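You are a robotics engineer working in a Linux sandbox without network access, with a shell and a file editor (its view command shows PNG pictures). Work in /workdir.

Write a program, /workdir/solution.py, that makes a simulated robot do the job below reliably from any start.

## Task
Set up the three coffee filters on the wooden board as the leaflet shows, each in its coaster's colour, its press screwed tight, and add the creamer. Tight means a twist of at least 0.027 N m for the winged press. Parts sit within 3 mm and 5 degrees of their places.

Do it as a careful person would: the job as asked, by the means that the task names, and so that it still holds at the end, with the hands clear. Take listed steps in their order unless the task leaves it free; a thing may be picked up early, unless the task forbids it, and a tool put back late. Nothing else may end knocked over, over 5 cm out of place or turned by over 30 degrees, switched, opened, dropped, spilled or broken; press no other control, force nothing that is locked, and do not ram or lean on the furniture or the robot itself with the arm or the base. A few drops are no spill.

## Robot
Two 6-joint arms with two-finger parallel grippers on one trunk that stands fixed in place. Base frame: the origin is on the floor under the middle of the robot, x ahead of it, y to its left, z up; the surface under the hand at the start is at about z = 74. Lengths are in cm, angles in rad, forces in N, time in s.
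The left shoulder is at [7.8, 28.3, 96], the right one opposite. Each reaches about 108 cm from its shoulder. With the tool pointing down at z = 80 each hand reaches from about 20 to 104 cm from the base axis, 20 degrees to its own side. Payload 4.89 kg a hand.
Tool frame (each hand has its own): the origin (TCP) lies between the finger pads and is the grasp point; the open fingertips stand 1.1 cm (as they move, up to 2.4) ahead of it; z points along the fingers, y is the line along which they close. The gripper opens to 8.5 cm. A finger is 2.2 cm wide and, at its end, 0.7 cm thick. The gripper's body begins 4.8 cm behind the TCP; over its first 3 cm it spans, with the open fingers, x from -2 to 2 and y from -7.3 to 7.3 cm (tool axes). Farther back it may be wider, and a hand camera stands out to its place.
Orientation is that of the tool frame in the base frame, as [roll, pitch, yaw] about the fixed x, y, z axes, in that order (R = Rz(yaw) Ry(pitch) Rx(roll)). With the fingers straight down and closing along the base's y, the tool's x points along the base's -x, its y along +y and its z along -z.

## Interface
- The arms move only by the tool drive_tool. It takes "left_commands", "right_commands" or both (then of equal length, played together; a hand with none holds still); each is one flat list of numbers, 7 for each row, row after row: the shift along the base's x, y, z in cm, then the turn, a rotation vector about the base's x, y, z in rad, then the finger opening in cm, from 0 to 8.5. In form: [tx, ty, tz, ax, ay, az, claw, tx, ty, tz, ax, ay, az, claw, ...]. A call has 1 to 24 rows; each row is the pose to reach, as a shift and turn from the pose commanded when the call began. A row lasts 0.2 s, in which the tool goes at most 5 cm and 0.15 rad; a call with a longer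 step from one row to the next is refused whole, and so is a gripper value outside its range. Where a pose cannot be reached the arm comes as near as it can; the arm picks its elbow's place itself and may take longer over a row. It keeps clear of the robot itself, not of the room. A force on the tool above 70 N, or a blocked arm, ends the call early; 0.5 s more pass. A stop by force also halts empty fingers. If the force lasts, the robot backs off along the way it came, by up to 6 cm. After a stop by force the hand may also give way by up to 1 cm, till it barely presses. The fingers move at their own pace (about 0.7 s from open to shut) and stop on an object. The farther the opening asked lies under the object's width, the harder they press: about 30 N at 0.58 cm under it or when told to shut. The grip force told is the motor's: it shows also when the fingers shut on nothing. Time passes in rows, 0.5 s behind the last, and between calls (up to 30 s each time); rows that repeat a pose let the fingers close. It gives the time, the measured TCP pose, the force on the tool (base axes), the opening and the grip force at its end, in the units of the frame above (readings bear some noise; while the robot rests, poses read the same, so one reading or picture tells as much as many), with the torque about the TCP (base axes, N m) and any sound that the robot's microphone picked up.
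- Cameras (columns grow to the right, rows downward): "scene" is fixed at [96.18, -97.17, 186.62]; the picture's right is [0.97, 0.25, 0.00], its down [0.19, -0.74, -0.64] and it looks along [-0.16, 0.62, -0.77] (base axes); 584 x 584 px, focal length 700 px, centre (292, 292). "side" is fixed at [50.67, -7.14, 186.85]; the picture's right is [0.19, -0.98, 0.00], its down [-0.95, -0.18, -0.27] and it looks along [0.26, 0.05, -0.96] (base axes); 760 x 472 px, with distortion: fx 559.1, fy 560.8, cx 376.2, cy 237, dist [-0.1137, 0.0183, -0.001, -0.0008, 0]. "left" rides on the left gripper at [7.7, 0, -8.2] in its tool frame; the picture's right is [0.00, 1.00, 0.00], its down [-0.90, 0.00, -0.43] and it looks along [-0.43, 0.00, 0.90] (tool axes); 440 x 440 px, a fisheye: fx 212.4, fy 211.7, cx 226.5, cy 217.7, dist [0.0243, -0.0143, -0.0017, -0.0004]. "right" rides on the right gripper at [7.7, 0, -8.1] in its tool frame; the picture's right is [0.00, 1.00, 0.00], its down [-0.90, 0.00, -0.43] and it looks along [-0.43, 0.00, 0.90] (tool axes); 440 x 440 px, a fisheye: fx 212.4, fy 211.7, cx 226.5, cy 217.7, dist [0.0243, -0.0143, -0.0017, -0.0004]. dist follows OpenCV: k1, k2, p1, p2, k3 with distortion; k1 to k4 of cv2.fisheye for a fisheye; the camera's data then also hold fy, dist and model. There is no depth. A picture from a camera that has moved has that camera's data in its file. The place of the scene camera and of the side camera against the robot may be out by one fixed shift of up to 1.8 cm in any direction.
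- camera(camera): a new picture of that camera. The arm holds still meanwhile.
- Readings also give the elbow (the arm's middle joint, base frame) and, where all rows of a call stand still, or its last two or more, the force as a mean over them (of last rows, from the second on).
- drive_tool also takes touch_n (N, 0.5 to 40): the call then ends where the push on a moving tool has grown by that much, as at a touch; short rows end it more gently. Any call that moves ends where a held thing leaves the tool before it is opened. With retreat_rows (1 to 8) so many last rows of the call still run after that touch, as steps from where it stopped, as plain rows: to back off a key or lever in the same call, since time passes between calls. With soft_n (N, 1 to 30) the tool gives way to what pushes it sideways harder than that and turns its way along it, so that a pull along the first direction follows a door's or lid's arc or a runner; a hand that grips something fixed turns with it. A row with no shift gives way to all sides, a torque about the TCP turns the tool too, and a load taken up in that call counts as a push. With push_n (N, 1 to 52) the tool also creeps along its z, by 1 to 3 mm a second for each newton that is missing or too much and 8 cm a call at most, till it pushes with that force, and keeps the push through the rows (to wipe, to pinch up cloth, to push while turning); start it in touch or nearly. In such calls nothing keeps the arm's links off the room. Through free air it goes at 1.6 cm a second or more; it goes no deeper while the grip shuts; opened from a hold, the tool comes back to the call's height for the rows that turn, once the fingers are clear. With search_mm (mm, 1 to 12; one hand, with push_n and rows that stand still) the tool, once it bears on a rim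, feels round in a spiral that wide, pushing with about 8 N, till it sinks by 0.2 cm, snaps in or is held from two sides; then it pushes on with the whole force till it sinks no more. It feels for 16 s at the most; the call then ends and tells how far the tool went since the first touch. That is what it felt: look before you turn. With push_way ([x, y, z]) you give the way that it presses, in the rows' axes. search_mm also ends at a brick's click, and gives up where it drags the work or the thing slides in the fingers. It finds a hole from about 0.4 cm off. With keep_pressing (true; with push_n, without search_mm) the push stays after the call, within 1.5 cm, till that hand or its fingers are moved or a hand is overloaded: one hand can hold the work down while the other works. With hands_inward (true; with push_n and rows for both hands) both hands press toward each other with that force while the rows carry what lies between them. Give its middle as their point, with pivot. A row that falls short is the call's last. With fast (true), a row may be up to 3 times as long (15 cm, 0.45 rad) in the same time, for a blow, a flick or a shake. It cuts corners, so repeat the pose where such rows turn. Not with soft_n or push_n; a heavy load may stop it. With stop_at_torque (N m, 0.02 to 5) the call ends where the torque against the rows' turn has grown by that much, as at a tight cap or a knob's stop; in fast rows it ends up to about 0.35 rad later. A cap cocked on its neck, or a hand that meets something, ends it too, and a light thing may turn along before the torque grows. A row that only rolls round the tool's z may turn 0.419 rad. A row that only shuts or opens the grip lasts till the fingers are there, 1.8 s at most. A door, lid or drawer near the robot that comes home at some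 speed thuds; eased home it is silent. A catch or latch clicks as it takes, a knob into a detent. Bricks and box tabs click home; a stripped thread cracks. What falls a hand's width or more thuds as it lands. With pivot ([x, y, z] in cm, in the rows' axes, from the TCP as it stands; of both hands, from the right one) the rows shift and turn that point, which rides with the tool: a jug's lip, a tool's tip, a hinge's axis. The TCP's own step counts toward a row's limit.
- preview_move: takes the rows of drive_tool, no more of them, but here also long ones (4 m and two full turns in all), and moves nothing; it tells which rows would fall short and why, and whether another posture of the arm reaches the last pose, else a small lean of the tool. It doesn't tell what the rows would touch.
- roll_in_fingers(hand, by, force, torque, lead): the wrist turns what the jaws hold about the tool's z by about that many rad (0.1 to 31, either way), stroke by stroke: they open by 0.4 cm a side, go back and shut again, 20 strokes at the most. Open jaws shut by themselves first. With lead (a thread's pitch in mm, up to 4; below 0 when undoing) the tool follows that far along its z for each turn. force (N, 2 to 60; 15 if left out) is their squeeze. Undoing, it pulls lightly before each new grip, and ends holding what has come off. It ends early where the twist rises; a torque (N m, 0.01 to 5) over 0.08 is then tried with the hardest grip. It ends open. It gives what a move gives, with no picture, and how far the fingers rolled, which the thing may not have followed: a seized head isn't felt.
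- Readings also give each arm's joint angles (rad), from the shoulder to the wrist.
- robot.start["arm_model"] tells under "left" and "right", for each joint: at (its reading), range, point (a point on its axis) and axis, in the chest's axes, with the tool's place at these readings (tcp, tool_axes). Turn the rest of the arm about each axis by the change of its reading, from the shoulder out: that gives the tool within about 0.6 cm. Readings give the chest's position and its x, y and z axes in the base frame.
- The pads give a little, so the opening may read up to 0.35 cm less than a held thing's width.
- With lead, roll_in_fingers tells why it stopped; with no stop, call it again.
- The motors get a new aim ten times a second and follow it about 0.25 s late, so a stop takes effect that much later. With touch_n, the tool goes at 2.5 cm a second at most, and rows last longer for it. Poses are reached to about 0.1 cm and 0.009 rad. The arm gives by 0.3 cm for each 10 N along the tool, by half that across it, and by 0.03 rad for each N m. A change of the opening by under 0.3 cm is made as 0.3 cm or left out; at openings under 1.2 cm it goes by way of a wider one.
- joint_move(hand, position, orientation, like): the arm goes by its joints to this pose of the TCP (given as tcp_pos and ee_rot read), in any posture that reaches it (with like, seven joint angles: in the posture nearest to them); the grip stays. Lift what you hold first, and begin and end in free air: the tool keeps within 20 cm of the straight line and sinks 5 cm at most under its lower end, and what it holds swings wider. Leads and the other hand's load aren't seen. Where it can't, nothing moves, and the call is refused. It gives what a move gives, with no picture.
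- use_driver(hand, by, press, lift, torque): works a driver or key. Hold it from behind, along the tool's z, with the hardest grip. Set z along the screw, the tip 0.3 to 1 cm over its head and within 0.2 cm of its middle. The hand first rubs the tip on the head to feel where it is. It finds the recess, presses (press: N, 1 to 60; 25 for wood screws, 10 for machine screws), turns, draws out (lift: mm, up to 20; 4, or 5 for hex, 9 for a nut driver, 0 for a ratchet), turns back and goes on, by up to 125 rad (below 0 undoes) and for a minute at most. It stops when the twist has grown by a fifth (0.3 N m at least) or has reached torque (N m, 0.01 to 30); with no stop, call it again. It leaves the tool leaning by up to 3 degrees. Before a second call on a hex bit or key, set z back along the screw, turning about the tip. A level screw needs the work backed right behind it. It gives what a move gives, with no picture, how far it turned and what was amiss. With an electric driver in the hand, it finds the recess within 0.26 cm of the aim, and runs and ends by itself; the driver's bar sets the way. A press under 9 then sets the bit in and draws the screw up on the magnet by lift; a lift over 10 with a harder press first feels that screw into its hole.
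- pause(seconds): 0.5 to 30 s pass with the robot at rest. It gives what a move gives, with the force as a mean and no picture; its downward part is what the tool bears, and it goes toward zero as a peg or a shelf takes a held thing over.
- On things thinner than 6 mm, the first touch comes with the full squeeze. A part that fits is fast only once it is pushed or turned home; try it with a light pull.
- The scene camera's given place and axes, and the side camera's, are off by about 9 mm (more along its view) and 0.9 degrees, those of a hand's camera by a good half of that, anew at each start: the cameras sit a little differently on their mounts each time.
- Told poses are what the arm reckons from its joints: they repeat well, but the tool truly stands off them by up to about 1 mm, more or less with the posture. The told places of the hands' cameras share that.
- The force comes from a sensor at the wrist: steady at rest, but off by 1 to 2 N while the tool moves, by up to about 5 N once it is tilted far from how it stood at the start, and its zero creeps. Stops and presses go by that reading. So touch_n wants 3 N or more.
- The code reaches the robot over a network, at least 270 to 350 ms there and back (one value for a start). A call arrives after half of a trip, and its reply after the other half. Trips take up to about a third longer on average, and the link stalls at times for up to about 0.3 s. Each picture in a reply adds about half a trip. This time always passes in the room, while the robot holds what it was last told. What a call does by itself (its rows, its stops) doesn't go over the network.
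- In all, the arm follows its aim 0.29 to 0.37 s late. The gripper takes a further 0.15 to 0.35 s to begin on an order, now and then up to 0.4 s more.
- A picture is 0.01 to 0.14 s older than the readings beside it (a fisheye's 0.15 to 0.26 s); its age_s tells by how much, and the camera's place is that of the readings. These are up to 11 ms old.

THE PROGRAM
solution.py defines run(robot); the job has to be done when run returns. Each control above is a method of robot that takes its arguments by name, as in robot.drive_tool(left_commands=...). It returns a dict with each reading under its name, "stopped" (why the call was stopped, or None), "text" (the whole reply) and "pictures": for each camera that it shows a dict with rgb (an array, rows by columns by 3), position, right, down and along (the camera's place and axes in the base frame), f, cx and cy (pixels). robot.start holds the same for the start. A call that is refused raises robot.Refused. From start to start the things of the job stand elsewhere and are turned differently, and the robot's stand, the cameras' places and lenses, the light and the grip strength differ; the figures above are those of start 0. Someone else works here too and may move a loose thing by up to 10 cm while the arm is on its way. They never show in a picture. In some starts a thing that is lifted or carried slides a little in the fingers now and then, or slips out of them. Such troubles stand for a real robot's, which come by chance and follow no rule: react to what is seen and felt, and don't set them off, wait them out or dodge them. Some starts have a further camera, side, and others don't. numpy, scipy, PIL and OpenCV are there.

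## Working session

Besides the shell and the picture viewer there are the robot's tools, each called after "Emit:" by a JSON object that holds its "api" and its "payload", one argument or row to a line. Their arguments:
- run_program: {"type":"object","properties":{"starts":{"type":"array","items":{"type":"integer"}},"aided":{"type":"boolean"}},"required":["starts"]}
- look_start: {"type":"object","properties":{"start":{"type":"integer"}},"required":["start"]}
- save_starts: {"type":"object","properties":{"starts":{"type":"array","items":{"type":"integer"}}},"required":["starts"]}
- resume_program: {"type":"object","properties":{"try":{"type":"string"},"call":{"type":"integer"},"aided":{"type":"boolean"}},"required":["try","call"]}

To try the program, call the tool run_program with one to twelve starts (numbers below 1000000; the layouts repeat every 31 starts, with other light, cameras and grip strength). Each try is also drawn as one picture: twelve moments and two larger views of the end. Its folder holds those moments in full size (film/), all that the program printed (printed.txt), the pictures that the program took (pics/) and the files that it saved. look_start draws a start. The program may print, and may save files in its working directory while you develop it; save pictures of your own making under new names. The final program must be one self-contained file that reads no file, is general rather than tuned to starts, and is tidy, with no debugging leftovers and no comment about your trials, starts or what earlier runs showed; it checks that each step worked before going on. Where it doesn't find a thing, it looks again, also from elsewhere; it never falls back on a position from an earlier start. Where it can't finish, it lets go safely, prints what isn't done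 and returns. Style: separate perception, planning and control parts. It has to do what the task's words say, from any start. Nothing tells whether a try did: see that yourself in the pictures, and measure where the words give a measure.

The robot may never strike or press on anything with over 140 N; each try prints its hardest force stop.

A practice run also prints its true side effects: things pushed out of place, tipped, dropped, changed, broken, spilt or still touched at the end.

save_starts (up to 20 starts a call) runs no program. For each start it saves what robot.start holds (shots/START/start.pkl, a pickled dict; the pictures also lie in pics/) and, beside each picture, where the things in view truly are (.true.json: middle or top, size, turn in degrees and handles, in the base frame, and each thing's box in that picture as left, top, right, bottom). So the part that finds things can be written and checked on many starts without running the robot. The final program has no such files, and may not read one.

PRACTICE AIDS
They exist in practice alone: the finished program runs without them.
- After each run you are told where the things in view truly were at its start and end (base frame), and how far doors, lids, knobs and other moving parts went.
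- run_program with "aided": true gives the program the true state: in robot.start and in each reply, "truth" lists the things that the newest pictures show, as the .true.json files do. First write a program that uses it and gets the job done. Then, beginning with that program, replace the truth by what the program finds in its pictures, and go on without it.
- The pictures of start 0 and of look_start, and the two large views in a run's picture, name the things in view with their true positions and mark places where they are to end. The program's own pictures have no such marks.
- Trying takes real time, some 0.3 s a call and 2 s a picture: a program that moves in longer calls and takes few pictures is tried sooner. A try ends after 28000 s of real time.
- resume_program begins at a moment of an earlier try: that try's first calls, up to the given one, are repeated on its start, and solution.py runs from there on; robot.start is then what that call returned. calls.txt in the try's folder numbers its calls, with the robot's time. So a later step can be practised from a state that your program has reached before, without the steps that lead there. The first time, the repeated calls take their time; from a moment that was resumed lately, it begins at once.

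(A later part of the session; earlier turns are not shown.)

```bash
cd /workdir && cat src/s4_job.py
```

```text
from s1_perception import *  # build: drop
from s3_control import *  # build: drop

# ============================================================================
# The job
# ============================================================================

# Views of the coasters that show how a hand camera sits: slant, and heading from the arm's own.
CALIBRATION_VIEWS = ((0, 0), (0, 75), (35, 30), (35, -35), (0, -75))
# Points of the table, from the middle coaster, that each hand looks at to find the parts.
SURVEY_POINTS = {"left": ((-12, 16), (-8, 40), (18, 40), (14, 14)),
                 "right": ((14, -14), (22, -42), (-8, -45), (-12, -18))}
# How far beside its place a part is aimed, try after try, while it catches on a rim.
AIMS = np.vstack([np.zeros((2, 3)), circle(0.15, 0, 6)[[0, 3, 1, 4, 2, 5]]])
TRIES = 6
OFF_CENTRE = 0.16               # how far a stack may seem to stand off its coaster
TIGHT_TWIST = 0.027 + 0.033     # N m; what is asked for, and a margin for the sensor's error
PUSH, HARD_PUSH = 14.0, 22.0    # N; the push on a press keeps its cup from turning along too soon


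class Moved(Trouble):
    """A part is not where the plan had it, but somewhere near the point."""

    def __init__(self, message, point):
        super().__init__(message)
        self.point = point


class Job:
    def __init__(self, robot):
        self.rig, self.world = Rig(robot), World()
        self.planner = Planner(self.world)
        self.mounts = {side: np.eye(4) for side in SIDES}
        self.loads = dict.fromkeys(SIDES)
        self.busy = "right"
        self.stacks = {colour: [] for colour in (*COLOURS, "grey")}
        self.tight = set()
        self.vacated = []

    # ---- moving and looking ------------------------------------------------

    def use(self, side):
        """Makes this hand the one that works; the other one leaves the table."""
        other = SIDES[1 - SIDES.index(side)]
        if np.linalg.norm((self.rig.frame(other) - self.planner.park(other))[:3]) > 1.0:
            self.go(other, self.planner.park(other))
        self.busy = side

    def go(self, side, goal):
        load = self.loads[side]
        way = self.planner.route(side, self.rig.frame(side), goal, max(self.rig.width(side), self.rig.opening[side]),
                                 load, self.rig.frame(SIDES[1 - SIDES.index(side)]), 1 if load is None else 3)
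        if way is None:
            raise Trouble("there is no clear way")
        self.rig.follow(side, way, 1.0 if load is None else 0.7)

    def look(self, side):
        pieces = []
        for hand in SIDES:
            frame, load = self.rig.frame(hand), self.loads[hand]
            own = hand_pieces(self.rig.width(hand))
            pieces += [(carry(frame, piece.centres), piece.radius) for piece in (own[:-3] if hand == side else own)]
            arm = ARMS[hand].solve(frame[None])[2][0]
            pieces += [(centre[None], radius + 0.5) for centre, radius in zip(arm, Arm.RADII)]
            if load is not None:
                load.part.frame = frame @ load.frame
        return Picture(self.rig.photograph(side), pieces, self.mounts[side], self.world)

    def look_at(self, side, point, distance, slant=0.0, direction=None):
        self.planner.wary = True
        try:
            self.use(side)
            views = self.planner.viewpoints(side, point, distance, self.rig.frame(side), slant, direction)
            if not views:
                raise Trouble("there is no place to look from")
            self.go(side, views[0])
        finally:
            self.planner.wary = False
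        self.rig.open_to(side, 8.5)
        return self.look(side)

    def circle_round(self, point, distance, count):
        """Yields views of a point, one from above and the others from different sides."""
        side = self.busy if abs(point[1]) < 25 else SIDES[int(point[1] < 0)]
        own = heading(point[:2] - Arm.BASE[:2] * [1, ARMS[side].sign])
        for slant, direction in ((12, None), (35, own + 45 * DEG), (35, own - 45 * DEG))[:count]:
            yield self.look_at(side, point, distance, slant * DEG, direction)

    # ---- getting to know the table -----------------------------------------

    def find_board(self):
        for side in SIDES:
            start = self.rig.frame(side)
            self.rig.shift_to(side, tool_frame(min(start[0, 3], 60), np.clip(start[1, 3], -25, 25), 103), 1.0)
        self.rig.shift_to("left", self.planner.park("left"), 1.0)
        for x, y, angle in ((70, -5, 0), (68, -5, 40), (74, -15, 0), (62, 5, 20)):
            self.rig.shift_to("right", tool_frame(x, y, 100, angle * DEG), 1.0)
            found = find_coasters(self.look("right"))
            if found:
                self.world.board, self.world.colours = found
                return
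        raise Trouble("the board with its coasters is not to be seen")

    def survey(self, side, distance=34, slant=0.0):
        return [self.look_at(side, (self.world.board @ shift(*point))[:3, 3], distance, slant)
                for point in SURVEY_POINTS[side]]

    def get_bearings(self):
        """Finds the board, how the hand cameras sit, the leaflet and the parts."""
        world = self.world
        if world.board is None:
            self.find_board()
        row = carry(world.board, np.array([[0, -3.5, BOARD_HEIGHT + COASTER_HEIGHT]]))[0]
        views = {}
        for side in SIDES[::-1]:
            own = -25 * ARMS[side].sign
            views[side] = [self.look_at(side, row, 24, slant * DEG, (own + angle) * DEG)
                           for slant, angle in CALIBRATION_VIEWS] + self.survey(side)
        board, mounts, support = calibrate(views, world.board)
        if support < SURE:
            raise Trouble("the coasters do not show where the cameras sit")
        world.board, self.mounts = board, mounts

        def interpreted():
            for side in SIDES:
                for picture in views[side]:
                    picture.interpret(self.mounts[side], world)
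            return views["left"] + views["right"]

        world.leaflet = find_leaflet(interpreted(), world.board)
        world.parts = []
        world.parts += find_parts(interpreted(), world, ALL_PARTS)
        self.search()

    def search(self, near=None):
        """Looks for the parts that are missing: near a point first, then all over the table."""
        world, pictures = self.world, []
        rounds = [partial(self.circle_round, np.append(near[:2], TABLE), 32, 2)] if near is not None else []
        rounds += [partial(self.survey, side, distance, slant * DEG) for distance, slant in ((34, 0), (28, 30))
                   for side in sorted(SIDES, key=lambda side: side != self.busy)]
        for take_pictures in rounds:
            if not world.missing():
                break
            for picture in take_pictures():
                self.forget_gone(picture)
                pictures.append(picture)
            for part in find_parts(pictures, world, world.missing(), fallen=True):
                close = list(self.circle_round(part.middle, 24, 3))
                world.parts += find_parts(close, world, world.missing(), fallen=True)

    def forget_gone(self, picture):
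        """Forgets the loose parts that the picture no longer shows at their places, and returns them.

        A part that was twice found again at the very place where it was missed is only hard to see.
        """
        parts = self.world.parts
        gone = [part for part in parts if not part.placed and part.on_table and is_gone(picture, part, parts)
                and sum(np.linalg.norm(part.middle - place) < 0.5 for place in self.vacated) < 2]
        for part in gone:
            print(f"the {part} is no longer where it was")
            self.vacated.append(part.middle)
            self.world.forget(part)
        return gone

    # ---- taking and putting ------------------------------------------------

    def grasp(self, transfer):
        rig, (part, side, grip) = self.rig, transfer[:3]
        self.use(side)
        if rig.opening[side] < opening_for(grip.width):
            rig.open_to(side, opening_for(grip.width))
        self.go(side, backed_off(grip.frame))
        picture = self.look(side)
        if gone := self.forget_gone(picture):
            raise Moved("the table has changed", gone[0].middle)
        target = self.regrip(picture, part, grip.frame, 1.0)
        rig.open_to(side, opening_for(grip.width))
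        rig.shift_to(side, backed_off(target, 5.0))
        try:
            if rig.feel_to(side, target):
                raise Trouble(f"the fingers touched something on their way to the {part}")
            target = self.regrip(self.look(side), part, target, 0.5)
            if np.linalg.norm((target - rig.frame(side))[:3, 3]) > 0.15:
                rig.feel_to(side, target, 0.1)
            rig.close_on(side, grip.width)
        except Trouble as trouble:
            rig.shift_to(side, backed_off(rig.frame(side)))
            self.world.forget(part)
            self.planner.misses[part.kind, grip.width] += 1
            raise Moved(str(trouble), part.middle) from trouble
        held = inverse(rig.frame(side)) @ part.frame
        gripped = held @ shift(z=np.mean(part.kind.band) if grip.firm else part.kind.height / 2)
        self.loads[side] = Load(part, shift(y=-gripped[1, 3]) @ held)

    def pick(self, transfer):
        self.grasp(transfer)
        self.rig.shift_to(transfer.side, lift_of(transfer.part) @ self.rig.frame(transfer.side), 0.3)

    def regrip(self, picture, part, tool, limit):
        """The tool frame of a grip, moved with the part to where the picture shows it."""
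        middle, bearing = part.middle, part.bearing
        frame = find_again(picture, part, self.world.parts)
        if frame is not None:
            part.frame = frame
        turned = wrap(part.bearing - bearing, np.pi) * (part.lying or part.kind is PRESS)
        if frame is None or np.linalg.norm(part.middle - middle) > limit or abs(turned) > 20 * DEG:
            self.world.forget(part)
            raise Moved(f"the {part} is not where it was", part.middle)
        return shift(*part.middle) @ turn(Z * turned) @ shift(*-middle) @ tool

    def held_frame(self, side):
        return self.rig.frame(side) @ self.loads[side].frame

    def measure_load(self, side, picture):
        part, tool = self.loads[side].part, self.rig.frame(side)
        frame = fit_in_hand(picture, tool, part, self.world.parts)
        if frame is not None:
            part.frame = frame
            self.loads[side] = Load(part, inverse(tool) @ frame)

    def tool_at(self, side, goal):
        """The best tool frame that has the held part at the goal."""
        options = self.planner.placings(side, self.loads[side], self.rig.width(side), goal, self.rig.frame(side))
        if not options:
            raise Trouble("the hand cannot reach the place as it holds the part")
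        return options[0][1]

    def aim(self, side, goal, bearer):
        """Looks at how the part sits in the hand, and at its bearer. Returns the goal as it then stands."""
        view = hover_of(self.loads[side].part.kind, goal) @ self.tool_at(side, goal)
        if bearer is not None:
            rim = carry(bearer.frame, circle(2.6, bearer.kind.height, 16))
            view = self.planner.sight_of(side, view, self.rig.width(side), self.loads[side], rim)
        self.go(side, view)
        picture = self.look(side)
        self.measure_load(side, picture)
        if bearer is None:
            return goal
        self.locate([picture], bearer)
        return goal._replace(spot=shift(*(bearer.frame - goal.spot)[:2, 3]) @ goal.spot)

    def bring(self, side, goal, bearer=None):
        """Lowers the held part onto the goal until it bears. Returns the frame that the part has there."""
        rig = self.rig
        for offset in AIMS:
            aimed = self.aim(side, goal, bearer)
            tool, load = shift(*offset) @ self.tool_at(side, aimed), self.loads[side]
            hover = hover_of(load.part.kind, goal) @ tool
            self.go(side, hover)
            stages = self.planner.lowering(side, load, rig.width(side), tool, goal)
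            if not any(rig.feel_to(side, stage, 0.22 if index else 0.45, 3.0) for index, stage in enumerate(stages)):
                raise Trouble("nothing bore the part where it should stand")
            home = (tool @ load.frame)[2, 3] + (0.35 if bearer and load.part.kind is not PRESS else 0.75)
            if bearer and load.part.kind in (GLASS, CREAMER):
                self.work_in(side, home)
            if self.held_frame(side)[2, 3] <= home:
                return shift(*-offset) @ tool @ load.frame
            rig.shift_to(side, hover, 0.3)
        raise Trouble("the part does not go into its place")

    def work_in(self, side, height):
        """Feels a part that has caught on a rim, or on the post in a cup, down until its foot is that low."""
        for _ in range(3):
            if self.held_frame(side)[2, 3] > height:
                self.rig.feel_for_hole(side)

    def locate(self, pictures, part):
        """Corrects where a coaster or a set-up part stands."""
        frame, fit = fit_on_stack(pictures, part, self.world.parts)
        if fit.support < 0.35:
            raise Trouble(f"the {part} is not to be seen at its place")
        part.frame = shift(*(frame - part.frame)[:2, 3]) @ part.frame

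    def release(self, side, frame):
        self.loads[side].part.frame = frame
        self.loads[side] = None
        self.rig.open_to(side, min(8.5, self.rig.width(side) + 1.4))
        self.rig.shift_to(side, backed_off(self.rig.frame(side), APPROACH - 1), 0.4)

    def put_aside(self, side, goal):
        part = self.loads[side].part
        self.release(side, self.bring(side, goal))
        if tilt_of(part.frame) > 5 * DEG:
            self.world.forget(part)
            self.search(part.middle)

    def fetch(self, kind, colour):
        """Gets a part for the step into a hand, moving it or its neighbours first if need be. Returns the hand."""
        goal = self.goal_for(kind, colour)
        for _ in range(6):
            if not self.world.loose(kind, colour):
                self.search()
            parts = self.world.loose(kind, colour)
            if not parts:
                raise Trouble("no such part is to be seen")
            direct = [transfer for part in parts if (transfer := self.planner.transfer(part, [goal], self.busy))]
            try:
                if direct:
                    best = min(direct, key=lambda transfer: transfer.cost)
                    self.pick(best)
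                    return best.side
                self.make_room(parts)
            except Moved as change:
                print(change)
                self.search(change.point)
        raise Trouble("the part could not be brought within reach")

    def make_room(self, parts):
        """Moves one of the parts to a free spot or, if none can be taken, a neighbour that is in the way."""
        planner = self.planner
        transfer = planner.staging(parts, self.busy) or planner.staging(planner.blockers(parts, self.busy)[::-1], self.busy)
        if transfer is None:
            raise Trouble("no hand can take the part")
        self.pick(transfer)
        self.put_aside(transfer.side, transfer.goal)

    def clear_away(self, part):
        point = part.middle
        self.make_room([part])
        self.inspect(point, 8)

    # ---- checking the stacks -----------------------------------------------

    def seat_of(self, kind, colour):
        return self.world.coaster(colour) @ shift(z=kind.seat)

    def goal_for(self, kind, colour):
        return Goal(self.seat_of(kind, colour), all_round(UPRIGHT), kind.sink, tuple(self.stacks[colour]))

    def next_kind(self, colour):
        kinds = (CREAMER,) if colour == "grey" else STACK
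        return next(iter(kinds[len(self.stacks[colour]):]), None)

    def add(self, part, colour):
        part.placed = True
        self.stacks[colour].append(part)

    def find_on_stack(self, part, colour, pictures):
        """Where the pictures show a part on top of a stack, and the share of its outline that they bear out."""
        frame, fit = (fit_in_cup(pictures, part, self.stacks[colour][2]) if part.kind is PRESS
                      else fit_on_stack(pictures, part, self.world.parts, loose=True))
        others = [other for other in self.world.parts if other is not part]
        return frame, fit.support * shows_colour(pictures, Part(part.kind, part.colour, frame), others)

    def sits(self, part, colour, pictures, sure=SURE):
        frame, support = self.find_on_stack(part, colour, pictures)
        return support >= sure and sits_right(part.kind, inverse(self.seat_of(part.kind, colour)) @ frame)

    def confirm(self, colour, pictures):
        """Whether the pictures show the top part of a stack sitting right.

        If not, the part counts as loose again where it is seen, or else as missing.
        """
        part = self.stacks[colour][-1]
        if self.sits(part, colour, pictures):
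            return True
        part.frame, support = self.find_on_stack(part, colour, pictures)
        if support < 0.5:
            self.world.forget(part)
        self.stacks[colour].pop().placed = False
        if part.kind is PRESS:
            self.tight.discard(colour)
        return False

    def views_of(self, colour):
        stack = self.stacks[colour]
        height = stack[-1].middle[2] - TABLE + 2.0 if stack else BOARD_HEIGHT + COASTER_HEIGHT
        return list(self.circle_round((self.world.coaster(colour) @ shift(z=height))[:3, 3], 23, 3))

    def adopt(self, colour, pictures):
        """Whether the stack's next part was missing and has dropped into its place; it then counts as set up."""
        kind = self.next_kind(colour)
        for tint in {colour, "grey"}:
            if (kind, tint) in self.world.missing():
                part = Part(kind, tint, self.seat_of(kind, colour))
                if self.sits(part, colour, pictures, 0.55):
                    self.world.parts.append(part)
                    self.add(part, colour)
                    return True
        return False

    def inspect(self, point, within):
        """Brings up to date what is known of the stacks so near to the point, and of the missing parts."""
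        world = self.world
        views = {colour: self.views_of(colour) for colour in self.stacks
                 if np.linalg.norm(world.coaster(colour)[:2, 3] - point[:2]) < within}
        for colour, pictures in views.items():
            while self.adopt(colour, pictures):
                print(f"the {self.stacks[colour][-1]} is in its place")
        self.search(point)
        for colour, pictures in views.items():
            while self.stacks[colour] and not world.lies_on(colour) and not self.confirm(colour, pictures):
                print(f"the top of the {colour} stack is not as it should be")
                self.search(world.coaster(colour)[:3, 3])

    # ---- the steps ---------------------------------------------------------

    def set_up(self, kind, colour):
        stack = self.stacks[colour]
        side = self.fetch(kind, colour)
        part = self.loads[side].part
        place = self.bring(side, self.goal_for(kind, colour), stack[:3][-1] if stack else self.world.ring(colour))
        self.add(part, colour)
        if kind is PRESS:
            self.work_in(side, TABLE + (THREAD_START + PRESS.seat) / 2)
        self.release(side, self.centre(side, colour) if kind is LID else place)
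        if kind is LID:
            self.true_up(colour)
        elif kind is not PRESS and not self.sits(part, colour, [self.look(side)]):
            self.check_top(colour)

    def check_top(self, colour):
        """Makes sure from several sides that the top part of a stack sits right. Returns the pictures."""
        pictures = self.views_of(colour)
        if not self.confirm(colour, pictures):
            raise Trouble("it does not sit right")
        return pictures

    def centre(self, side, colour):
        """Takes up the play in a stack by drawing its lid over the middle of the coaster. Returns the lid's frame."""
        error = (self.world.coaster(colour) - self.held_frame(side))[:2, 3]
        self.rig.feel_to(side, shift(*error, 0.1) @ self.rig.frame(side), 0.1)
        return shift(*self.held_frame(side)[:2, 3], TABLE + LID.seat)

    def true_up(self, colour):
        """Measures how far a finished stack stands off its coaster, and centres it anew while that is too far."""
        stack = self.stacks[colour]
        cup, _, lid = stack[2:]
        for tries_left in (2, 1, 0):
            pictures = self.check_top(colour)
            for part in (cup, lid):
                self.locate(pictures, part)
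            error = np.linalg.norm(((cup.middle + lid.middle) / 2 - self.world.coaster(colour)[:3, 3])[:2])
            print("SCREW off", round(error, 2))  # debug
            transfer = error > OFF_CENTRE and tries_left and self.planner.transfer(lid, [self.goal_for(LID, colour)])
            if not transfer:
                return
            stack.pop().placed = False
            self.grasp(transfer)
            self.add(lid, colour)
            self.release(transfer.side, self.centre(transfer.side, colour))

    def tighten(self, colour):
        """Screws a press down until its cup turns along against more than the twist asked for."""
        rig, stack = self.rig, self.stacks[colour]
        cup, press = stack[2:4]
        point = (self.world.coaster(colour) @ shift(z=THREAD_START + PRESS.band[0] + fingertip(PRESS.width)))[:3, 3]
        side, span = self.planner.screwing(point, stack, self.busy)
        self.use(side)
        self.go(side, Winder(rig, side, point, span, press.bearing).frame(3.2))
        rig.open_to(side, Winder.OPENING)
        picture = self.look(side)
        self.locate([picture], cup)
        press.frame = shift(*(cup.frame - press.frame)[:2, 3]) @ press.frame
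        frame, fit = fit_in_cup([picture], press, cup)
        if fit.support < SURE or not sits_right(PRESS, inverse(self.seat_of(PRESS, colour)) @ frame):
            raise Trouble("the press is not to be seen upright in its cup")
        winder = Winder(rig, side, point, span, heading(frame[:, 0]))
        try:
            winder.take_hold()
            self.screw_down(winder, cup)
            self.tight.add(colour)
            self.align(winder, cup)
            winder.ease_off()
        finally:
            winder.let_go()
            press.frame = shift(*point[:2], TABLE + THREAD_END) @ turn(Z * winder.angle)

    def knobs(self, side, cup):
        cup.frame = fit_knobs(self.look(side), cup, self.world.parts)
        return cup.bearing

    def screw_down(self, winder, cup):
        """Winds on until the cup follows the press, and does so against the twist asked for."""
        winder.wind(4.5 * np.pi, PUSH)
        push, followed, before = PUSH, False, self.knobs(winder.side, cup)
        for _ in range(16):
            tight = followed and winder.meets_twist(TIGHT_TWIST, push)
            if followed and not tight:
                push = HARD_PUSH
            winder.wind(np.pi / 2, push)
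            after = self.knobs(winder.side, cup)
            print("SCREW", round(wrap(before - after, np.pi) / DEG), tight, push)  # debug
            followed, before = abs(wrap(before - after, np.pi)) > 65 * DEG, after
            if tight and followed:
                return
        raise Trouble("the press does not get tight")

    def align(self, winder, cup):
        """Turns the tight press on, and its cup with it, until the knobs point along the board."""
        for _ in range(5):
            error = (cup.bearing - heading(self.world.board[:, 1])) % np.pi
            if abs(wrap(error, np.pi)) < 2 * DEG:
                return
            winder.wind(error - 12 * DEG if error > 30 * DEG else error, PUSH)
            self.knobs(winder.side, cup)

    def steps(self):
        """The next step of each stack that is not finished, in the leaflet's order; first, what is in the way."""
        todo = [Step(-1, f"taking the {part} off the board", partial(self.clear_away, part))
                for part in self.world.parts if not part.placed and not part.on_table]
        for colour in self.world.colours[:2] + ("grey",) + self.world.colours[2:]:
            kind = self.next_kind(colour)
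            if kind is LID and colour not in self.tight:
                todo.append(Step(STACK.index(PRESS), f"screwing the {colour} filter's press tight",
                                 partial(self.tighten, colour)))
            elif kind is CREAMER:
                todo.append(Step(0, "the creamer", partial(self.set_up, kind, colour)))
            elif kind is not None:
                todo.append(Step(STACK.index(kind), f"the {kind.name} of the {colour} filter",
                                 partial(self.set_up, kind, colour)))
        return sorted(todo, key=lambda step: step.level)

    # ---- coping with trouble -----------------------------------------------

    def recover(self):
        """After a trouble: an empty hand, clear of everything, and the table near it known again."""
        rig, side = self.rig, self.busy
        point = rig.frame(side)[:3, 3]
        self.free_hand(side)
        if rig.frame(side)[2, 3] < TABLE + 22:
            rig.shift_to(side, self.planner.retreat(side, rig.frame(side), rig.width(side)), 0.4)
        if not self.world.missing():
            self.forget_gone(next(self.circle_round(np.append(point[:2], TABLE), 28, 1)))
        self.inspect(point, 12)

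    def free_hand(self, side):
        """Puts down what the hand holds; what it has lost counts as missing."""
        for way in (self.put_away, self.put_away, self.put_straight_down):
            if self.loads[side] is not None and self.rig.held[side] is not None:
                self.attempt("putting a part down", partial(way, side))
        if self.loads[side] is not None:
            self.world.forget(self.loads[side].part)
            self.loads[side] = None
            self.rig.open_to(side, min(8.5, self.rig.opening[side] + 1.6))

    def put_away(self, side):
        rig, part = self.rig, self.loads[side].part
        rig.feel_to(side, shift(z=part.kind.sink + 1.2) @ rig.frame(side))
        self.measure_load(side, self.look(side))
        goal = self.planner.way_out(side, self.loads[side], rig.width(side), rig.frame(side))
        if goal is None:
            raise Trouble("there is no free spot within reach")
        self.put_aside(side, goal)

    def put_straight_down(self, side):
        rig = self.rig
        rig.feel_to(side, shift(z=TABLE - rig.frame(side)[2, 3]) @ rig.frame(side))
        part = self.loads[side].part
        self.world.forget(part)
        self.release(side, part.frame)

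    @staticmethod
    def attempt(name, action, tries=1):
        """Whether the action worked. No fault may end the job while a hand still holds something."""
        for _ in range(tries):
            try:
                action()
                return True
            except Exception as trouble:
                print(f"trouble with {name}: {trouble}")
                _fault(trouble)  # debug
        return False

    def work(self):
        """Does the steps, then checks the stacks and mends what is amiss."""
        failures = Counter()
        for _ in range(3):
            while todo := [step for step in self.steps() if failures[step.name] < TRIES]:
                if self.attempt(todo[0].name, todo[0].action):
                    print("done:", todo[0].name)
                else:
                    failures[todo[0].name] += 1
                    self.attempt("clearing up", self.recover, 3)
            before = [step.name for step in self.steps()]
            self.attempt("checking the stacks", partial(self.inspect, self.world.board[:3, 3], np.inf), 2)
            if [step.name for step in self.steps()] == before:
                return

    def do(self):
        if not self.attempt("finding the things", self.get_bearings, 3):
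            print("NOT DONE: the whole job")
            return
        self.work()
        for side in SIDES:
            self.attempt("moving the hands clear", partial(self.use, side), 2)
        for step in self.steps():
            print(f"NOT DONE: {step.name}, and what comes after it there")


Step = namedtuple("Step", "level name action")


def run(robot):
    Job(robot).do()
```

```bash
cd /workdir && cat src/s2_planning.py
```

```text
from s0_model import *  # build: drop

# ============================================================================
# Planning
# ============================================================================

HEADINGS = np.arange(0, 360, 15) * DEG
LEANS = np.array([0, 15, -15, 25, -25, 35, -35, 42, -42, 49, -49, 56, -56, 63, -63]) * DEG
ROOMY = 2.0             # a gap from which more room is no better
TIGHT = 0.25            # the least gap that a pose may have
PAD_OVER_TABLE = 0.25
APPROACH = 7.0          # how far from a grip the hand looks, and withdraws to
CAMERA, CAMERA_AXIS = np.array([7.7, 0.0, -8.15]), np.array([-0.43, 0.0, 0.9])

OVER_KNOBS = (4.3, 5.5)
WING_WIDTH = 2.2
# Where a fallen part can be taken: from its foot or its top, the band as seen from there, its width.
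FALLEN_HOLDS = {GLASS: [(False, GLASS.band, GLASS.width), (True, (4.8, 7.5), 5.25)],
                CREAMER: [(False, CREAMER.band, CREAMER.width)],
                PLATE: [(True, (1.25, 1.87), 4.8)],
                CUP: [(False, OVER_KNOBS, CUP.width), (True, (3.0, 5.5), CUP.width)],
                LID: [(False, (-0.5, 0.85), 5.76)]}
# Holds on a lying press: where along it, how thick it is there, how far past its axis the fingertips go, the
# tool's turn from its axis, leans and rolls in degrees, how far the hold may be raised, and how poor it is.
Hold = namedtuple("Hold", "along width depth across leans rolls slack cost")
PRESS_HOLDS = [Hold(2.6, 0.96, 1.0, 0, range(-60, 21, 10), (0, 15, -15, 28, -28), 0.5, 0.6),
               Hold(0.1, 4.3, 1.0, 0, range(10, 61, 10), (0, 15, -15), 0.4, 2.0),
               Hold(0.1, 0.2, -0.85, 90, range(-70, 71, 10), (0, 12, -12), 0.0, 3.0),
               Hold(2.6, 5.2, 1.0, 90, range(-60, 61, 10), (0,), 1.2, 2.0)]
# Tilts, in degrees, from which flat parts drop back onto their feet.
DROPS_UPRIGHT = {LID: (25, 42), PLATE: (56, 68)}

# How a lid goes onto its cup: its low side is hooked over the rim, drawn against it, and it is levelled.
# Each stage gives how far that side is out from the cup and above its place there, and the tilt.
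HINGING = ((0.6, 1.2, 17 * DEG), (0.6, 0.0, 17 * DEG), (-0.15, 0.0, 17 * DEG), (-0.15, 0.0, 0.0), (0.0, -1.0, 0.0))

# A part in the hand: its frame is in the tool frame, or None once it is let go.
Load = namedtuple("Load", "part frame")
# A way to take a part. A "firm" one is good enough to set the part up with.
Grip = namedtuple("Grip", "frame width cost firm")
# Where a part goes: the spot, the ways it may lie there, how far it sinks, and the parts that bear it.
Goal = namedtuple("Goal", "spot rests sink bearers")
Transfer = namedtuple("Transfer", "part side grip goal cost")


def opening_for(width):
    return min(8.5, width + 2.0)


def backed_off(frames, distance=APPROACH):
    """Tool frames withdrawn between straight up and straight back."""
    frames = np.array(frames)
    frames[..., :3, 3] += distance * unit(Z - frames[..., :3, 2])
    return frames


def lift_of(part):
    """The rise that frees a part from what it is on."""
    return shift(z=max(3.0, part.kind.sag + 0.8) + (0.0 if part.on_table else part.kind.sink))


def hover_of(kind, goal):
    """The rise from a goal at which a part stays clear of it, even if it slides in the fingers."""
    return shift(z=goal.sink + kind.sag + 0.6)


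def over_floor(frame, width, part):
    """The tool frame, raised as far as its pads need to stay off what the part lies on, and by how much."""
    pads = np.vstack([piece.centres for opening in (width, opening_for(width))
                      for piece in hand_pieces(opening) if piece.radius == 0])
    floor = TABLE if part.on_table else TABLE + max(part.floor, BOARD_HEIGHT) + 0.1
    rise = max(0.0, floor + PAD_OVER_TABLE - carry(frame, pads)[:, 2].min())
    return shift(z=rise) @ frame, rise


def band_grip(lean, band, width):
    """The tool frame, in a part's, that centres the pads on a band of it."""
    low, high = band
    frame = tool_frame(0, 0, 0, 0, lean)
    pad = carry(frame, np.array(list(itertools.product(
        np.linspace(-1.1, 1.1, 23), [0], fingertip(width) - np.linspace(0, 3.75, 38)))))
    lowest = pad[:, 2].min()
    middle = pad[pad[:, 2] <= lowest + high - low, 0].mean()
    return shift(-middle, 0, low - lowest) @ frame


def upright_grips(part):
    kind = part.kind
    for lean in LEANS:
        cost = (lean / (40 * DEG)) ** 2 * (2 if kind in (PLATE, LID) else 1) + 0.3 * (lean < 0)
        grip, over_knobs = (band_grip(lean, band, kind.width) for band in (kind.band, OVER_KNOBS))
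        for angle in (0, np.pi) if kind is PRESS else HEADINGS:
            if kind is CUP and abs(wrap(angle, np.pi)) > 31 * DEG:
                yield Grip(part.frame @ turn(Z * angle) @ over_knobs, kind.width, cost + 1.5, True)
            else:
                yield Grip(part.frame @ turn(Z * angle) @ grip, kind.width, cost,
                           kind is not PRESS or abs(lean) < 30 * DEG)


def fallen_grips(part):
    """Across a part that lies on its side or upside down, with the fingers closing about level."""
    level = heading(part.frame[2, :2])
    angles = np.array([level + flip + aside * DEG for flip in (0, np.pi) for aside in (0, 15, -15)])
    for from_foot, band, width in FALLEN_HOLDS[part.kind]:
        end = shift(z=part.kind.height) @ turn(X * np.pi) if from_foot else UPRIGHT
        for lean in np.array([35, 42, 49, 56, 63, 70, 80, 90]) * DEG:
            for angle, way in itertools.product(angles if part.lying else HEADINGS, (1, -1)):
                grip = part.frame @ turn(Z * angle) @ end @ band_grip(way * lean, band, width)
                if grip[2, 2] < -np.cos(66 * DEG) and over_floor(grip, width, part)[1] == 0:
                    yield Grip(grip, width, 8 * grip[2, 1] ** 2, False)


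def lying_press_grips(part):
    """By the faces or the edges of the wing or of the disc, by the stem, or by its two ends."""
    frame = part.frame
    for quarter, width in enumerate((PRESS.width, WING_WIDTH) * 2):
        wing = frame @ turn(Z * quarter * 90 * DEG)
        if wing[2, 0] < 0 and abs(wing[2, 1]) < 0.35:
            for lean, flip in itertools.product(np.array([42, 48, 54, 60, 64, 75, 88]) * DEG, (0, np.pi)):
                grip = wing @ band_grip(lean, PRESS.band, width) @ turn(Z * flip)
                yield Grip(over_floor(grip, width, part)[0], width, 0.3 * abs(lean / (54 * DEG) - 1), False)
    level = shift(*frame[:3, 3]) @ turn(Z * heading(frame[:, 2])) @ turn(Y * (tilt_of(frame) - 90 * DEG))
    for hold in PRESS_HOLDS if abs(frame[2, 0]) > 0.9 else PRESS_HOLDS[:-1]:
        for lean, roll, flip in itertools.product(hold.leans, hold.rolls, (0, np.pi)):
            grip = (level @ shift(x=hold.along) @ tool_frame(0, 0, 0, hold.across * DEG, lean * DEG, roll * DEG)
                    @ shift(z=hold.depth - fingertip(hold.width)) @ turn(Z * flip))
            grip, rise = over_floor(grip, hold.width, part)
            if rise <= hold.slack:
                yield Grip(grip, hold.width, hold.cost + (roll / 20) ** 2 + (lean / 60) ** 2, False)


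def grips_for(part):
    if part.upright:
        return list(upright_grips(part))
    return list(lying_press_grips(part) if part.kind is PRESS else fallen_grips(part))


def ways_to_lay(part):
    """Groups of rests in which a part is better placed for what comes next, the best first.

    Let go at a slight tilt, it drops onto its foot. One that cannot be righted in one go is laid
    on its side with its top towards the robot.
    """
    kind, towards_robot = part.kind, range(135, 226, 15)
    if part.upright:
        return [all_round(UPRIGHT)]
    laid = all_round(turn(-Z * part.bearing) @ resting(kind, shift(*-part.frame[:3, 3]) @ part.frame), towards_robot)
    if kind is PRESS:
        return [all_round(UPRIGHT), laid]
    rolls = range(0, 360, 15)
    ways = [all_round(UPRIGHT)] + [[rest for roll in rolls for rest in all_round(tipped(kind, tilt, roll))]
                                   for tilt in DROPS_UPRIGHT.get(kind, ())]
    if part.lying:
        return ways + [laid]
    return ways + [[rest for roll in rolls for rest in all_round(tipped(kind, 90, roll), towards_robot)]]


def hinging(tool, load, direction):
    """Tool frames that hook a lid over its cup's rim on that side, and level it; tool: the one that has it home."""
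    depth, hinge = CUP.seat + CUP.height - LID.seat, np.array([2.6, 0, 0.5])
    seat = shift(*(tool @ load.frame)[:3, 3]) @ turn(Z * direction)
    return np.array([seat @ shift(hinge[0] + out, 0, depth + up) @ turn(Y * tilt) @ shift(*-hinge) @ inverse(seat) @ tool
                     for out, up, tilt in HINGING])


def densify(poses, step=1.5, angle=0.08):
    pieces = [poses[:1]]
    for a, b in zip(poses, poses[1:]):
        count = max(np.linalg.norm(b[:3] - a[:3]) / step, np.linalg.norm(b[3:] - a[3:]) / angle)
        pieces.append(np.linspace(a, b, int(count) + 2)[1:])
    return np.vstack(pieces)


def travel(a, b):
    """How long the way between poses is, in cm, a turn counted as the hand's time for it."""
    change = b - a
    return np.maximum(np.linalg.norm(change[..., :3], axis=-1), 30 * np.linalg.norm(change[..., 3:], axis=-1))


def crowding(gaps):
    return (np.maximum(ROOMY - gaps, 0) / ROOMY) ** 2


def beside_board(local):
    """How far points, given in the board's frame, are beside the board."""
    low, high = np.transpose(BOARD_SPAN)
    return np.linalg.norm(np.maximum(np.maximum(low - local[..., :2], local[..., :2] - high), 0), axis=-1)


def body_spheres(side, frames, width):
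    """Centres (per frame) and radii of the spheres of a hand and its arm; which are fingers; joint margins."""
    pieces = hand_pieces(width)
    counts = [len(piece.centres) for piece in pieces]
    margin, _, arm = ARMS[side].solve(frames)
    centres = np.concatenate([carry(frames, np.vstack([piece.centres for piece in pieces])), arm], axis=1)
    radii = np.append(np.repeat([piece.radius for piece in pieces], counts), Arm.RADII)
    fingers = np.append(np.repeat([piece.finger for piece in pieces], counts), np.zeros(len(Arm.RADII), bool))
    return centres, radii, fingers, margin


class Planner:
    """Chooses hands, grips, viewpoints and ways that keep clear of everything known."""

    def __init__(self, world):
        self.world = world
        self.wary = False   # whether to stay above anything that may stand on the table unknown
        self.misses = Counter()     # how often each (kind, width) of grip has failed
        self.random = np.random.default_rng(0)

    def park(self, side):
        sign = ARMS[side].sign
        return tool_frame(42, 25 * sign, 103, 0)

    def fixed_gaps(self, centres):
        """Distances of points from the walls, the railing and the leaflet."""
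        world = self.world
        local = carry(inverse(world.board), centres)
        x, y, z = np.moveaxis(local, -1, 0)
        wall = np.where(x > TABLE_SPAN[0][0] - 15, TABLE_SPAN[1][1] - 1.0 - y, np.inf)
        railing = np.maximum(y - RAILING_Y - 1.0, z - RAILING_TOP - 1.0)
        leaflet, spare = (world.leaflet, 0.5) if world.leaflet is not None else (world.board @ shift(x=25), 6.0)
        x, y, z = np.moveaxis(carry(inverse(leaflet), centres), -1, 0)
        face = (z - 1.0) * np.sin(LEAFLET_LEAN) - x * np.cos(LEAFLET_LEAN)
        beyond = np.maximum([np.maximum(face, -1.0 - x), np.abs(y) - LEAFLET_WIDTH / 2,
                             z - 1.0 - LEAFLET_LENGTH * np.cos(LEAFLET_LEAN)], 0)
        sheet = np.linalg.norm(beyond, axis=0) - spare
        return np.min([wall, railing, sheet, TABLE_SPAN[0][1] - 1.0 - local[..., 0]], axis=0)

    def floor_gaps(self, centres, wary):
        """Distances of points from the table (if wary, from what may stand on it) and from the board."""
        local = carry(inverse(self.world.board), centres)
        x, y, z = np.moveaxis(local, -1, 0)
        rings = [np.hypot(x, y - place) - COASTER.radius for place in COASTER_PLACES]
        rings.append(np.hypot(x, y - CREAMER_PLACE) - SMALL_COASTER.radius)
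        board = np.minimum(np.hypot(beside_board(local), np.maximum(z - BOARD_HEIGHT, 0)),
                           np.hypot(np.maximum(np.min(rings, axis=0), 0), np.maximum(z - BOARD_HEIGHT - COASTER_HEIGHT, 0)))
        return z - (GLASS.height + 1.0 if wary else 0.0), board

    def gaps(self, side, frames, width, load=None, touch=None, other=None, slack=0.0):
        """The least gap of arm, hand and load at each tool frame; negative where it cannot go.

        touch: for poses in contact, the parts that fingers and load may meet; they may then
        come down to the table too. In free air, room is left for the load to slide down.
        other: the other hand's frame, if it is not parked.
        """
        centres, radii, near, margin = body_spheres(side, frames, width)
        result = np.full(len(frames), -10.0)
        usable = margin >= -slack
        if not usable.any():
            return result
        frames, centres = frames[usable], centres[usable]
        hand_end = len(radii) - len(Arm.RADII)
        own = self.between(centres[:, hand_end - 5:hand_end], radii[hand_end - 5:hand_end],
                           centres[:, hand_end:hand_end + Arm.WRIST], Arm.RADII[:Arm.WRIST])
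        opposite = SIDES[1 - SIDES.index(side)]
        their, their_radii = body_spheres(opposite, (self.park(opposite) if other is None else other)[None], 8.5)[:2]
        large, their_large = radii > 0.8, their_radii > 0.8
        mutual = self.between(centres[:, large], radii[large], their[:, their_large], their_radii[their_large]) - 3.0
        if load is not None and load.frame is not None:
            points = carry(frames @ load.frame, load.part.kind.corners[::2])
            if touch is None:
                points = np.concatenate([points, points - load.part.kind.sag * Z], axis=1)
            centres = np.concatenate([centres, points], axis=1)
            radii = np.append(radii, np.zeros(points.shape[1]))
            near = np.append(near, np.ones(points.shape[1], bool))
        table, board = self.floor_gaps(centres, self.wary)
        if touch is not None:
            table[:, near] = np.where(table[:, near] - radii[near] > -0.2, np.inf, -1.0)
            board[:, len(their_radii):] = np.inf
        gap = np.min([self.fixed_gaps(centres), table, board], axis=0) - radii
        for part in self.world.parts:
            if load is not None and part is load.part:
                continue
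            close = np.abs(centres - part.middle).max(-1) < radii + 8.5
            if touch is not None and part in touch:
                close &= ~near
            if close.any():
                sizes = np.broadcast_to(radii, close.shape)[close]
                gap[close] = np.minimum(gap[close], part.distances(centres[close]) - sizes)
        result[usable] = np.min([gap.min(1), own, mutual], axis=0)
        return result

    @staticmethod
    def between(centres, radii, others, other_radii):
        distance = np.linalg.norm(centres[:, :, None] - others[:, None], axis=-1)
        return (distance - radii[:, None] - other_radii).min((1, 2))

    def stroke_costs(self, side, starts, ends, width, load=None, touch=None):
        """How crowded and stretched straight moves without a turn are; infinite where they cannot be made."""
        least = np.full(len(starts), np.inf)
        for share in (0.0, 1.0, 0.33, 0.67):
            open_ = least > TIGHT
            if open_.any():
                frames = starts[open_] + share * (ends[open_] - starts[open_])
                least[open_] = np.minimum(least[open_], self.gaps(side, frames, width, load, touch))
        margin = np.minimum(ARMS[side].solve(starts)[0], ARMS[side].solve(ends)[0])
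        return np.where(least > TIGHT, 5 * crowding(least) + np.maximum(1 - margin / 0.25, 0), np.inf)

    def hazards(self, frames, load):
        """How much harm the load would do if it fell at each tool frame: more from high up, and on other things."""
        kind = load.part.kind
        middles = (frames @ load.frame @ shift(z=kind.height / 2))[:, :3, 3]
        beside = [np.linalg.norm((middles - part.middle)[:, :2], axis=1) - part.kind.radius
                  for part in self.world.parts if part is not load.part]
        beside.append(beside_board(carry(inverse(self.world.board), middles)))
        return (middles[:, 2] - TABLE) / 8 + 2 * np.clip(1 - (np.min(beside, axis=0) - kind.radius) / 3, 0, 2)

    def route(self, side, start, goal, width, load=None, other=None, rounds=1):
        """Poses to pass through from one tool frame to another in free air, or None.

        A hand that starts too near to something has to get away from it and stay away.
        rounds: in how many rounds, at the least, ways are tried.
        """
        a, b = ARMS[side].poses(np.array([start, goal]))
        slack = max(0.07, 0.03 - ARMS[side].solve(start[None])[0][0])
        up = np.eye(6)[2]
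        rises = (0, 3, 7, 12, 18)
        ways = [np.array([a, a + first * up, b + last * up, b]) for first in rises for last in rises]
        best, best_cost = None, np.inf
        for done in range(4):
            if best is not None and done >= rounds:
                break
            for cost, way in sorted(((self.effort(way, load), way) for way in ways), key=lambda entry: entry[0]):
                if cost >= best_cost:
                    break
                gaps = self.gaps(side, tool_frames(densify(way)), width, load, other=other, slack=slack)
                cost += 25 * crowding(gaps).sum()
                needed = np.clip(np.maximum.accumulate(gaps) - 0.15, -9.0, TIGHT - 0.1)
                if (gaps >= needed).all() and cost < best_cost:
                    best, best_cost = way, cost
            ways = [self.detour(side, a, b) if best is None else self.sidestep(a, b) for _ in range(40)]
        return best

    def effort(self, way, load):
        """The length of a way, in which the stretches count more where a load had better not fall."""
        poses = densify(way)
        steps = travel(poses[:-1], poses[1:])
        return steps.sum() + (0.0 if load is None else steps @ self.hazards(tool_frames(poses[1:]), load))

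    def sidestep(self, a, b):
        """A way with a random bend to the side, low down."""
        via = a + self.random.uniform(0.3, 1.0) * (b - a)
        via[:2] += self.random.normal(0, 0.3 * np.linalg.norm((b - a)[:2]), 2)
        via[2] = min(a[2], b[2]) + self.random.uniform(0.5, 3.0)
        rise = np.eye(6)[2]
        climb = max(b[2] - via[2], 0.0) * self.random.choice([0.0, 0.6, 1.0])
        return np.array([a, a + rise, via, via + climb * rise, b + self.random.choice([0, 2]) * rise, b])

    def detour(self, side, a, b):
        """A way with a random bend towards the free air in front of the robot."""
        via = a + self.random.uniform() * (b - a)
        via[:3] += self.random.uniform(0, 1) * (np.array([58, 12 * ARMS[side].sign, 102]) - via[:3])
        via[:3] += self.random.normal(0, 5, 3)
        first, last = self.random.choice([0, 3, 7, 12], 2)
        return np.array([a, a + first * np.eye(6)[2], via, b + last * np.eye(6)[2], b])

    def retreat(self, side, start, width):
        """The roomiest of the tool frames that lie a straight withdrawal away."""
        ends = np.array([backed_off(start), shift(z=APPROACH) @ start, start @ shift(z=-APPROACH)])
        return ends[np.minimum(self.gaps(side, ends, width, slack=0.07), ROOMY).argmax()]

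    def viewpoints(self, side, point, distance, start, slant=0.0, direction=None):
        """Tool frames whose camera has the point in clear view from that far, the best first.

        slant: the wished angle of the view from the vertical; direction: its wished heading.
        """
        sight = np.array([-np.sin(14 * DEG), 0, np.cos(14 * DEG)])
        frames = tool_frames(np.array([(0, 0, 0, angle, lean, 0) for angle in HEADINGS
                                       for lean in np.arange(-50, 51, 10) * DEG]))
        frames[:, :3, 3] = point - carry(frames, (CAMERA + distance * sight)[None])[:, 0]
        looks = frames[:, :3, :3] @ sight
        poses = ARMS[side].poses(frames)
        cost = (np.abs(np.arccos(-looks[:, 2]) - slant) / (15 * DEG)
                + travel(ARMS[side].poses(start[None]), poses) / 40)
        if direction is not None:
            cost += np.abs(wrap(poses[:, 3] - direction)) / (15 * DEG)
        gaps = self.gaps(side, frames, 8.5)
        cost = np.where(gaps > 1.5, cost + 3 * crowding(gaps / 2), np.inf)
        return [frames[i] for i in np.argsort(cost) if np.isfinite(cost[i])]

    def placings(self, side, load, width, goal, start):
        """Costs and tool frames for putting a held part down at a goal, the best first."""
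        frames = goal.spot @ np.array(goal.rests) @ inverse(load.frame)
        frames = frames[(frames[:, 2, 2] < -np.cos(72 * DEG)) & (np.abs(frames[:, 2, 1]) < 0.55)]
        if not len(frames):
            return []
        cost = (self.stroke_costs(side, frames, hover_of(load.part.kind, goal) @ frames, width, load, goal.bearers)
                + self.stroke_costs(side, frames, backed_off(frames), opening_for(width), Load(load.part, None),
                                    goal.bearers))
        poses = ARMS[side].poses(frames)
        cost += travel(ARMS[side].poses(start[None]), poses) / 80 + (poses[:, 4] / (80 * DEG)) ** 2
        return [(cost[i], frames[i]) for i in np.argsort(cost) if np.isfinite(cost[i])]

    def pickings(self, side, part, grips):
        """Costs of taking a part with each of the grips, the best first."""
        options, touch = [], (part, *self.world.below(part))
        for width in {grip.width for grip in grips}:
            alike = [grip for grip in grips if grip.width == width]
            frames = np.array([grip.frame for grip in alike])
            cost = self.stroke_costs(side, frames, backed_off(frames), opening_for(width), None, touch)
            fit = np.isfinite(cost)
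            if fit.any():
                cost[fit] += self.stroke_costs(side, frames[fit], lift_of(part) @ frames[fit], width, None, touch)
            cost += np.abs(ARMS[side].poses(frames)[:, 3]) / 5 + 1.5 * self.misses[part.kind, width]
            options += [(more + grip.cost, grip) for more, grip in zip(cost, alike) if np.isfinite(more)]
        return sorted(options, key=lambda option: option[0])

    def transfer(self, part, goals, busy=None, firm=True):
        """The best hand and grip for taking a part to one of the goals, or None.

        busy: the hand that is out already, and so a little better to use.
        """
        grips = [grip for grip in grips_for(part) if grip.firm or not firm]
        options = sorted(((cost + 0.4 * (side != busy), side, grip) for side in SIDES
                          for cost, grip in self.pickings(side, part, grips)), key=lambda option: option[0])
        found = []
        for cost, side, grip in options[:80]:
            if found and cost + 0.5 > min(transfer.cost for transfer, _ in found):
                break
            load = Load(part, inverse(grip.frame) @ part.frame)
            for goal in goals:
                found += [(Transfer(part, side, grip, goal, cost + more), frame)
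                          for more, frame in self.placings(side, load, grip.width, goal, grip.frame)[:1]]
        for transfer, frame in sorted(found, key=lambda entry: entry[0].cost)[:4]:
            side, grip = transfer.side, transfer.grip
            load = Load(part, inverse(grip.frame) @ part.frame)
            hover = hover_of(part.kind, transfer.goal) @ frame
            if (self.route(side, self.park(side), backed_off(grip.frame), 8.5) is not None
                    and self.route(side, lift_of(part) @ grip.frame, hover, grip.width, load) is not None):
                return transfer
        return None

    def lowering(self, side, load, width, tool, goal):
        """Tool frames that lead from the hover to beyond a goal; tool: the one that has the part at the goal."""
        if load.part.kind is LID and goal.bearers:
            ways = [hinging(tool, load, heading(tool[:, 0]) + flip) for flip in (0, np.pi)]
            costs = [self.stroke_costs(side, way[:1], way[1:2], width, load, goal.bearers)[0] for way in ways]
            if np.isfinite(min(costs)):
                return ways[np.argmin(costs)]
        return [shift(z=goal.sink + 0.6) @ tool, shift(z=-1.4) @ tool]

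    def free_spots(self, part):
        """Clear places on the table in front of the board, nearest to the part first."""
        spots = []
        for x, y in itertools.product((-20, -14), range(-36, 31, 6)):
            spot = self.world.board @ shift(x, y)
            room = min((np.linalg.norm(other.middle[:2] - spot[:2, 3]) - other.kind.radius
                        for other in self.world.parts if other is not part), default=99.0)
            if room > part.kind.radius + 3.0:
                spots.append((np.linalg.norm(spot[:2, 3] - part.middle[:2]) + abs(y) - 3 * min(room, 12), spot))
        return [spot for _, spot in sorted(spots, key=lambda entry: entry[0])]

    def sight_of(self, side, hover, width, load, rim):
        """A tool frame near the hover from which the camera sees a rim past the held part."""
        offsets = np.vstack([circle(radius, up, 12) for radius in (4, 6.5, 9) for up in (1.5, 4, 7)])
        frames = np.array([shift(*offset) @ hover for offset in offsets])
        pieces = hand_pieces(width)[:-3]
        held = carry(load.frame, load.part.kind.corners[::2])
        centres = np.vstack([piece.centres for piece in pieces] + [held, (held + held.mean(0)) / 2])
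        radii = np.concatenate([np.full(len(piece.centres), piece.radius) for piece in pieces] + [np.zeros(2 * len(held))])
        reach = np.linalg.norm(centres - CAMERA, axis=1)
        rays = carry(inverse(frames), rim) - CAMERA
        hidden = (unit(rays) @ unit(centres - CAMERA).T > np.sqrt(1 - ((radii + 0.8) / reach) ** 2)).any(-1)
        seen = (~hidden & (unit(rays) @ CAMERA_AXIS > np.cos(47 * DEG))).mean(1)
        way = carry(frames, CAMERA[None])[:, 0] - rim.mean(0)
        slant = np.arccos(unit(way)[:, 2])
        gaps = self.gaps(side, frames, width, load)
        cost = (8 * (1 - seen) + (slant / (40 * DEG)) ** 2 + np.linalg.norm(way, axis=1) / 10
                + np.linalg.norm(offsets, axis=1) / 10 + 3 * crowding(gaps))
        return frames[np.where(gaps > 0.6, cost, np.inf).argmin()] if gaps.max() > 0.6 else hover

    def staging(self, parts, busy):
        """A transfer of one of the parts to a free spot in front, from where it is easier to set up; or None."""
        choices = [(rank, part, rests) for part in parts for rank, rests in enumerate(ways_to_lay(part))]
        for _, part, rests in sorted(choices, key=lambda choice: choice[0]):
            spots = self.free_spots(part)
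            for some in (spots[:3], spots[3:9]):
                if transfer := self.transfer(part, [Goal(spot, rests, 0.0, ()) for spot in some], busy, firm=False):
                    return transfer
        return None

    def blockers(self, parts, busy):
        """The fewest of the nearest loose neighbours without which one of the parts could be staged."""
        everything = self.world.parts
        neighbours = sorted((other for other in everything if not other.placed and other not in parts),
                            key=lambda other: min(np.linalg.norm(other.middle - part.middle) for part in parts))
        try:
            for count in range(1, 5):
                self.world.parts = [other for other in everything if other not in neighbours[:count]]
                if self.staging(parts, busy):
                    return neighbours[:count]
        finally:
            self.world.parts = everything
        return []

    def way_out(self, side, load, width, start):
        """A goal at which the hand can put down what it holds, if need be just as it holds it; or None."""
        part = load.part
        as_held = all_round(resting(part.kind, shift(*-part.frame[:3, 3]) @ part.frame))
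        ways = [all_round(UPRIGHT)] + ([all_round(tipped(PRESS, 101.5, roll)) for roll in (0, 180)] * (part.kind is PRESS))
        for rests, spot in itertools.product(ways + [as_held], self.free_spots(part)):
            goal = Goal(spot, rests, 0.0, ())
            if self.placings(side, load, width, goal, start):
                return goal
        return None

    def screwing(self, top, bearers, busy):
        """The hand that can turn farthest about the vertical over a point, and the headings that it may have."""
        options = []
        for side in SIDES:
            poses = ARMS[side].poses(np.array([tool_frame(*top, angle) for angle in np.arange(0, 360, 5) * DEG]))
            poses = poses[np.argsort(poses[:, 3])]
            frames = tool_frames(poses)
            cost = self.stroke_costs(side, frames, shift(z=3.0) @ frames, 2.0, None, bearers)
            for usable, run in itertools.groupby(range(len(poses)), key=lambda index: np.isfinite(cost[index])):
                run = list(run)
                span = poses[run[0], 3], poses[run[-1], 3]
                if usable and span[1] - span[0] > 200 * DEG:
                    options.append((np.median(cost[run]) - (span[1] - span[0]) + 0.2 * (side != busy), side, span))
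        if not options:
            raise Trouble("no hand can turn the press")
        return min(options)[1:]
```

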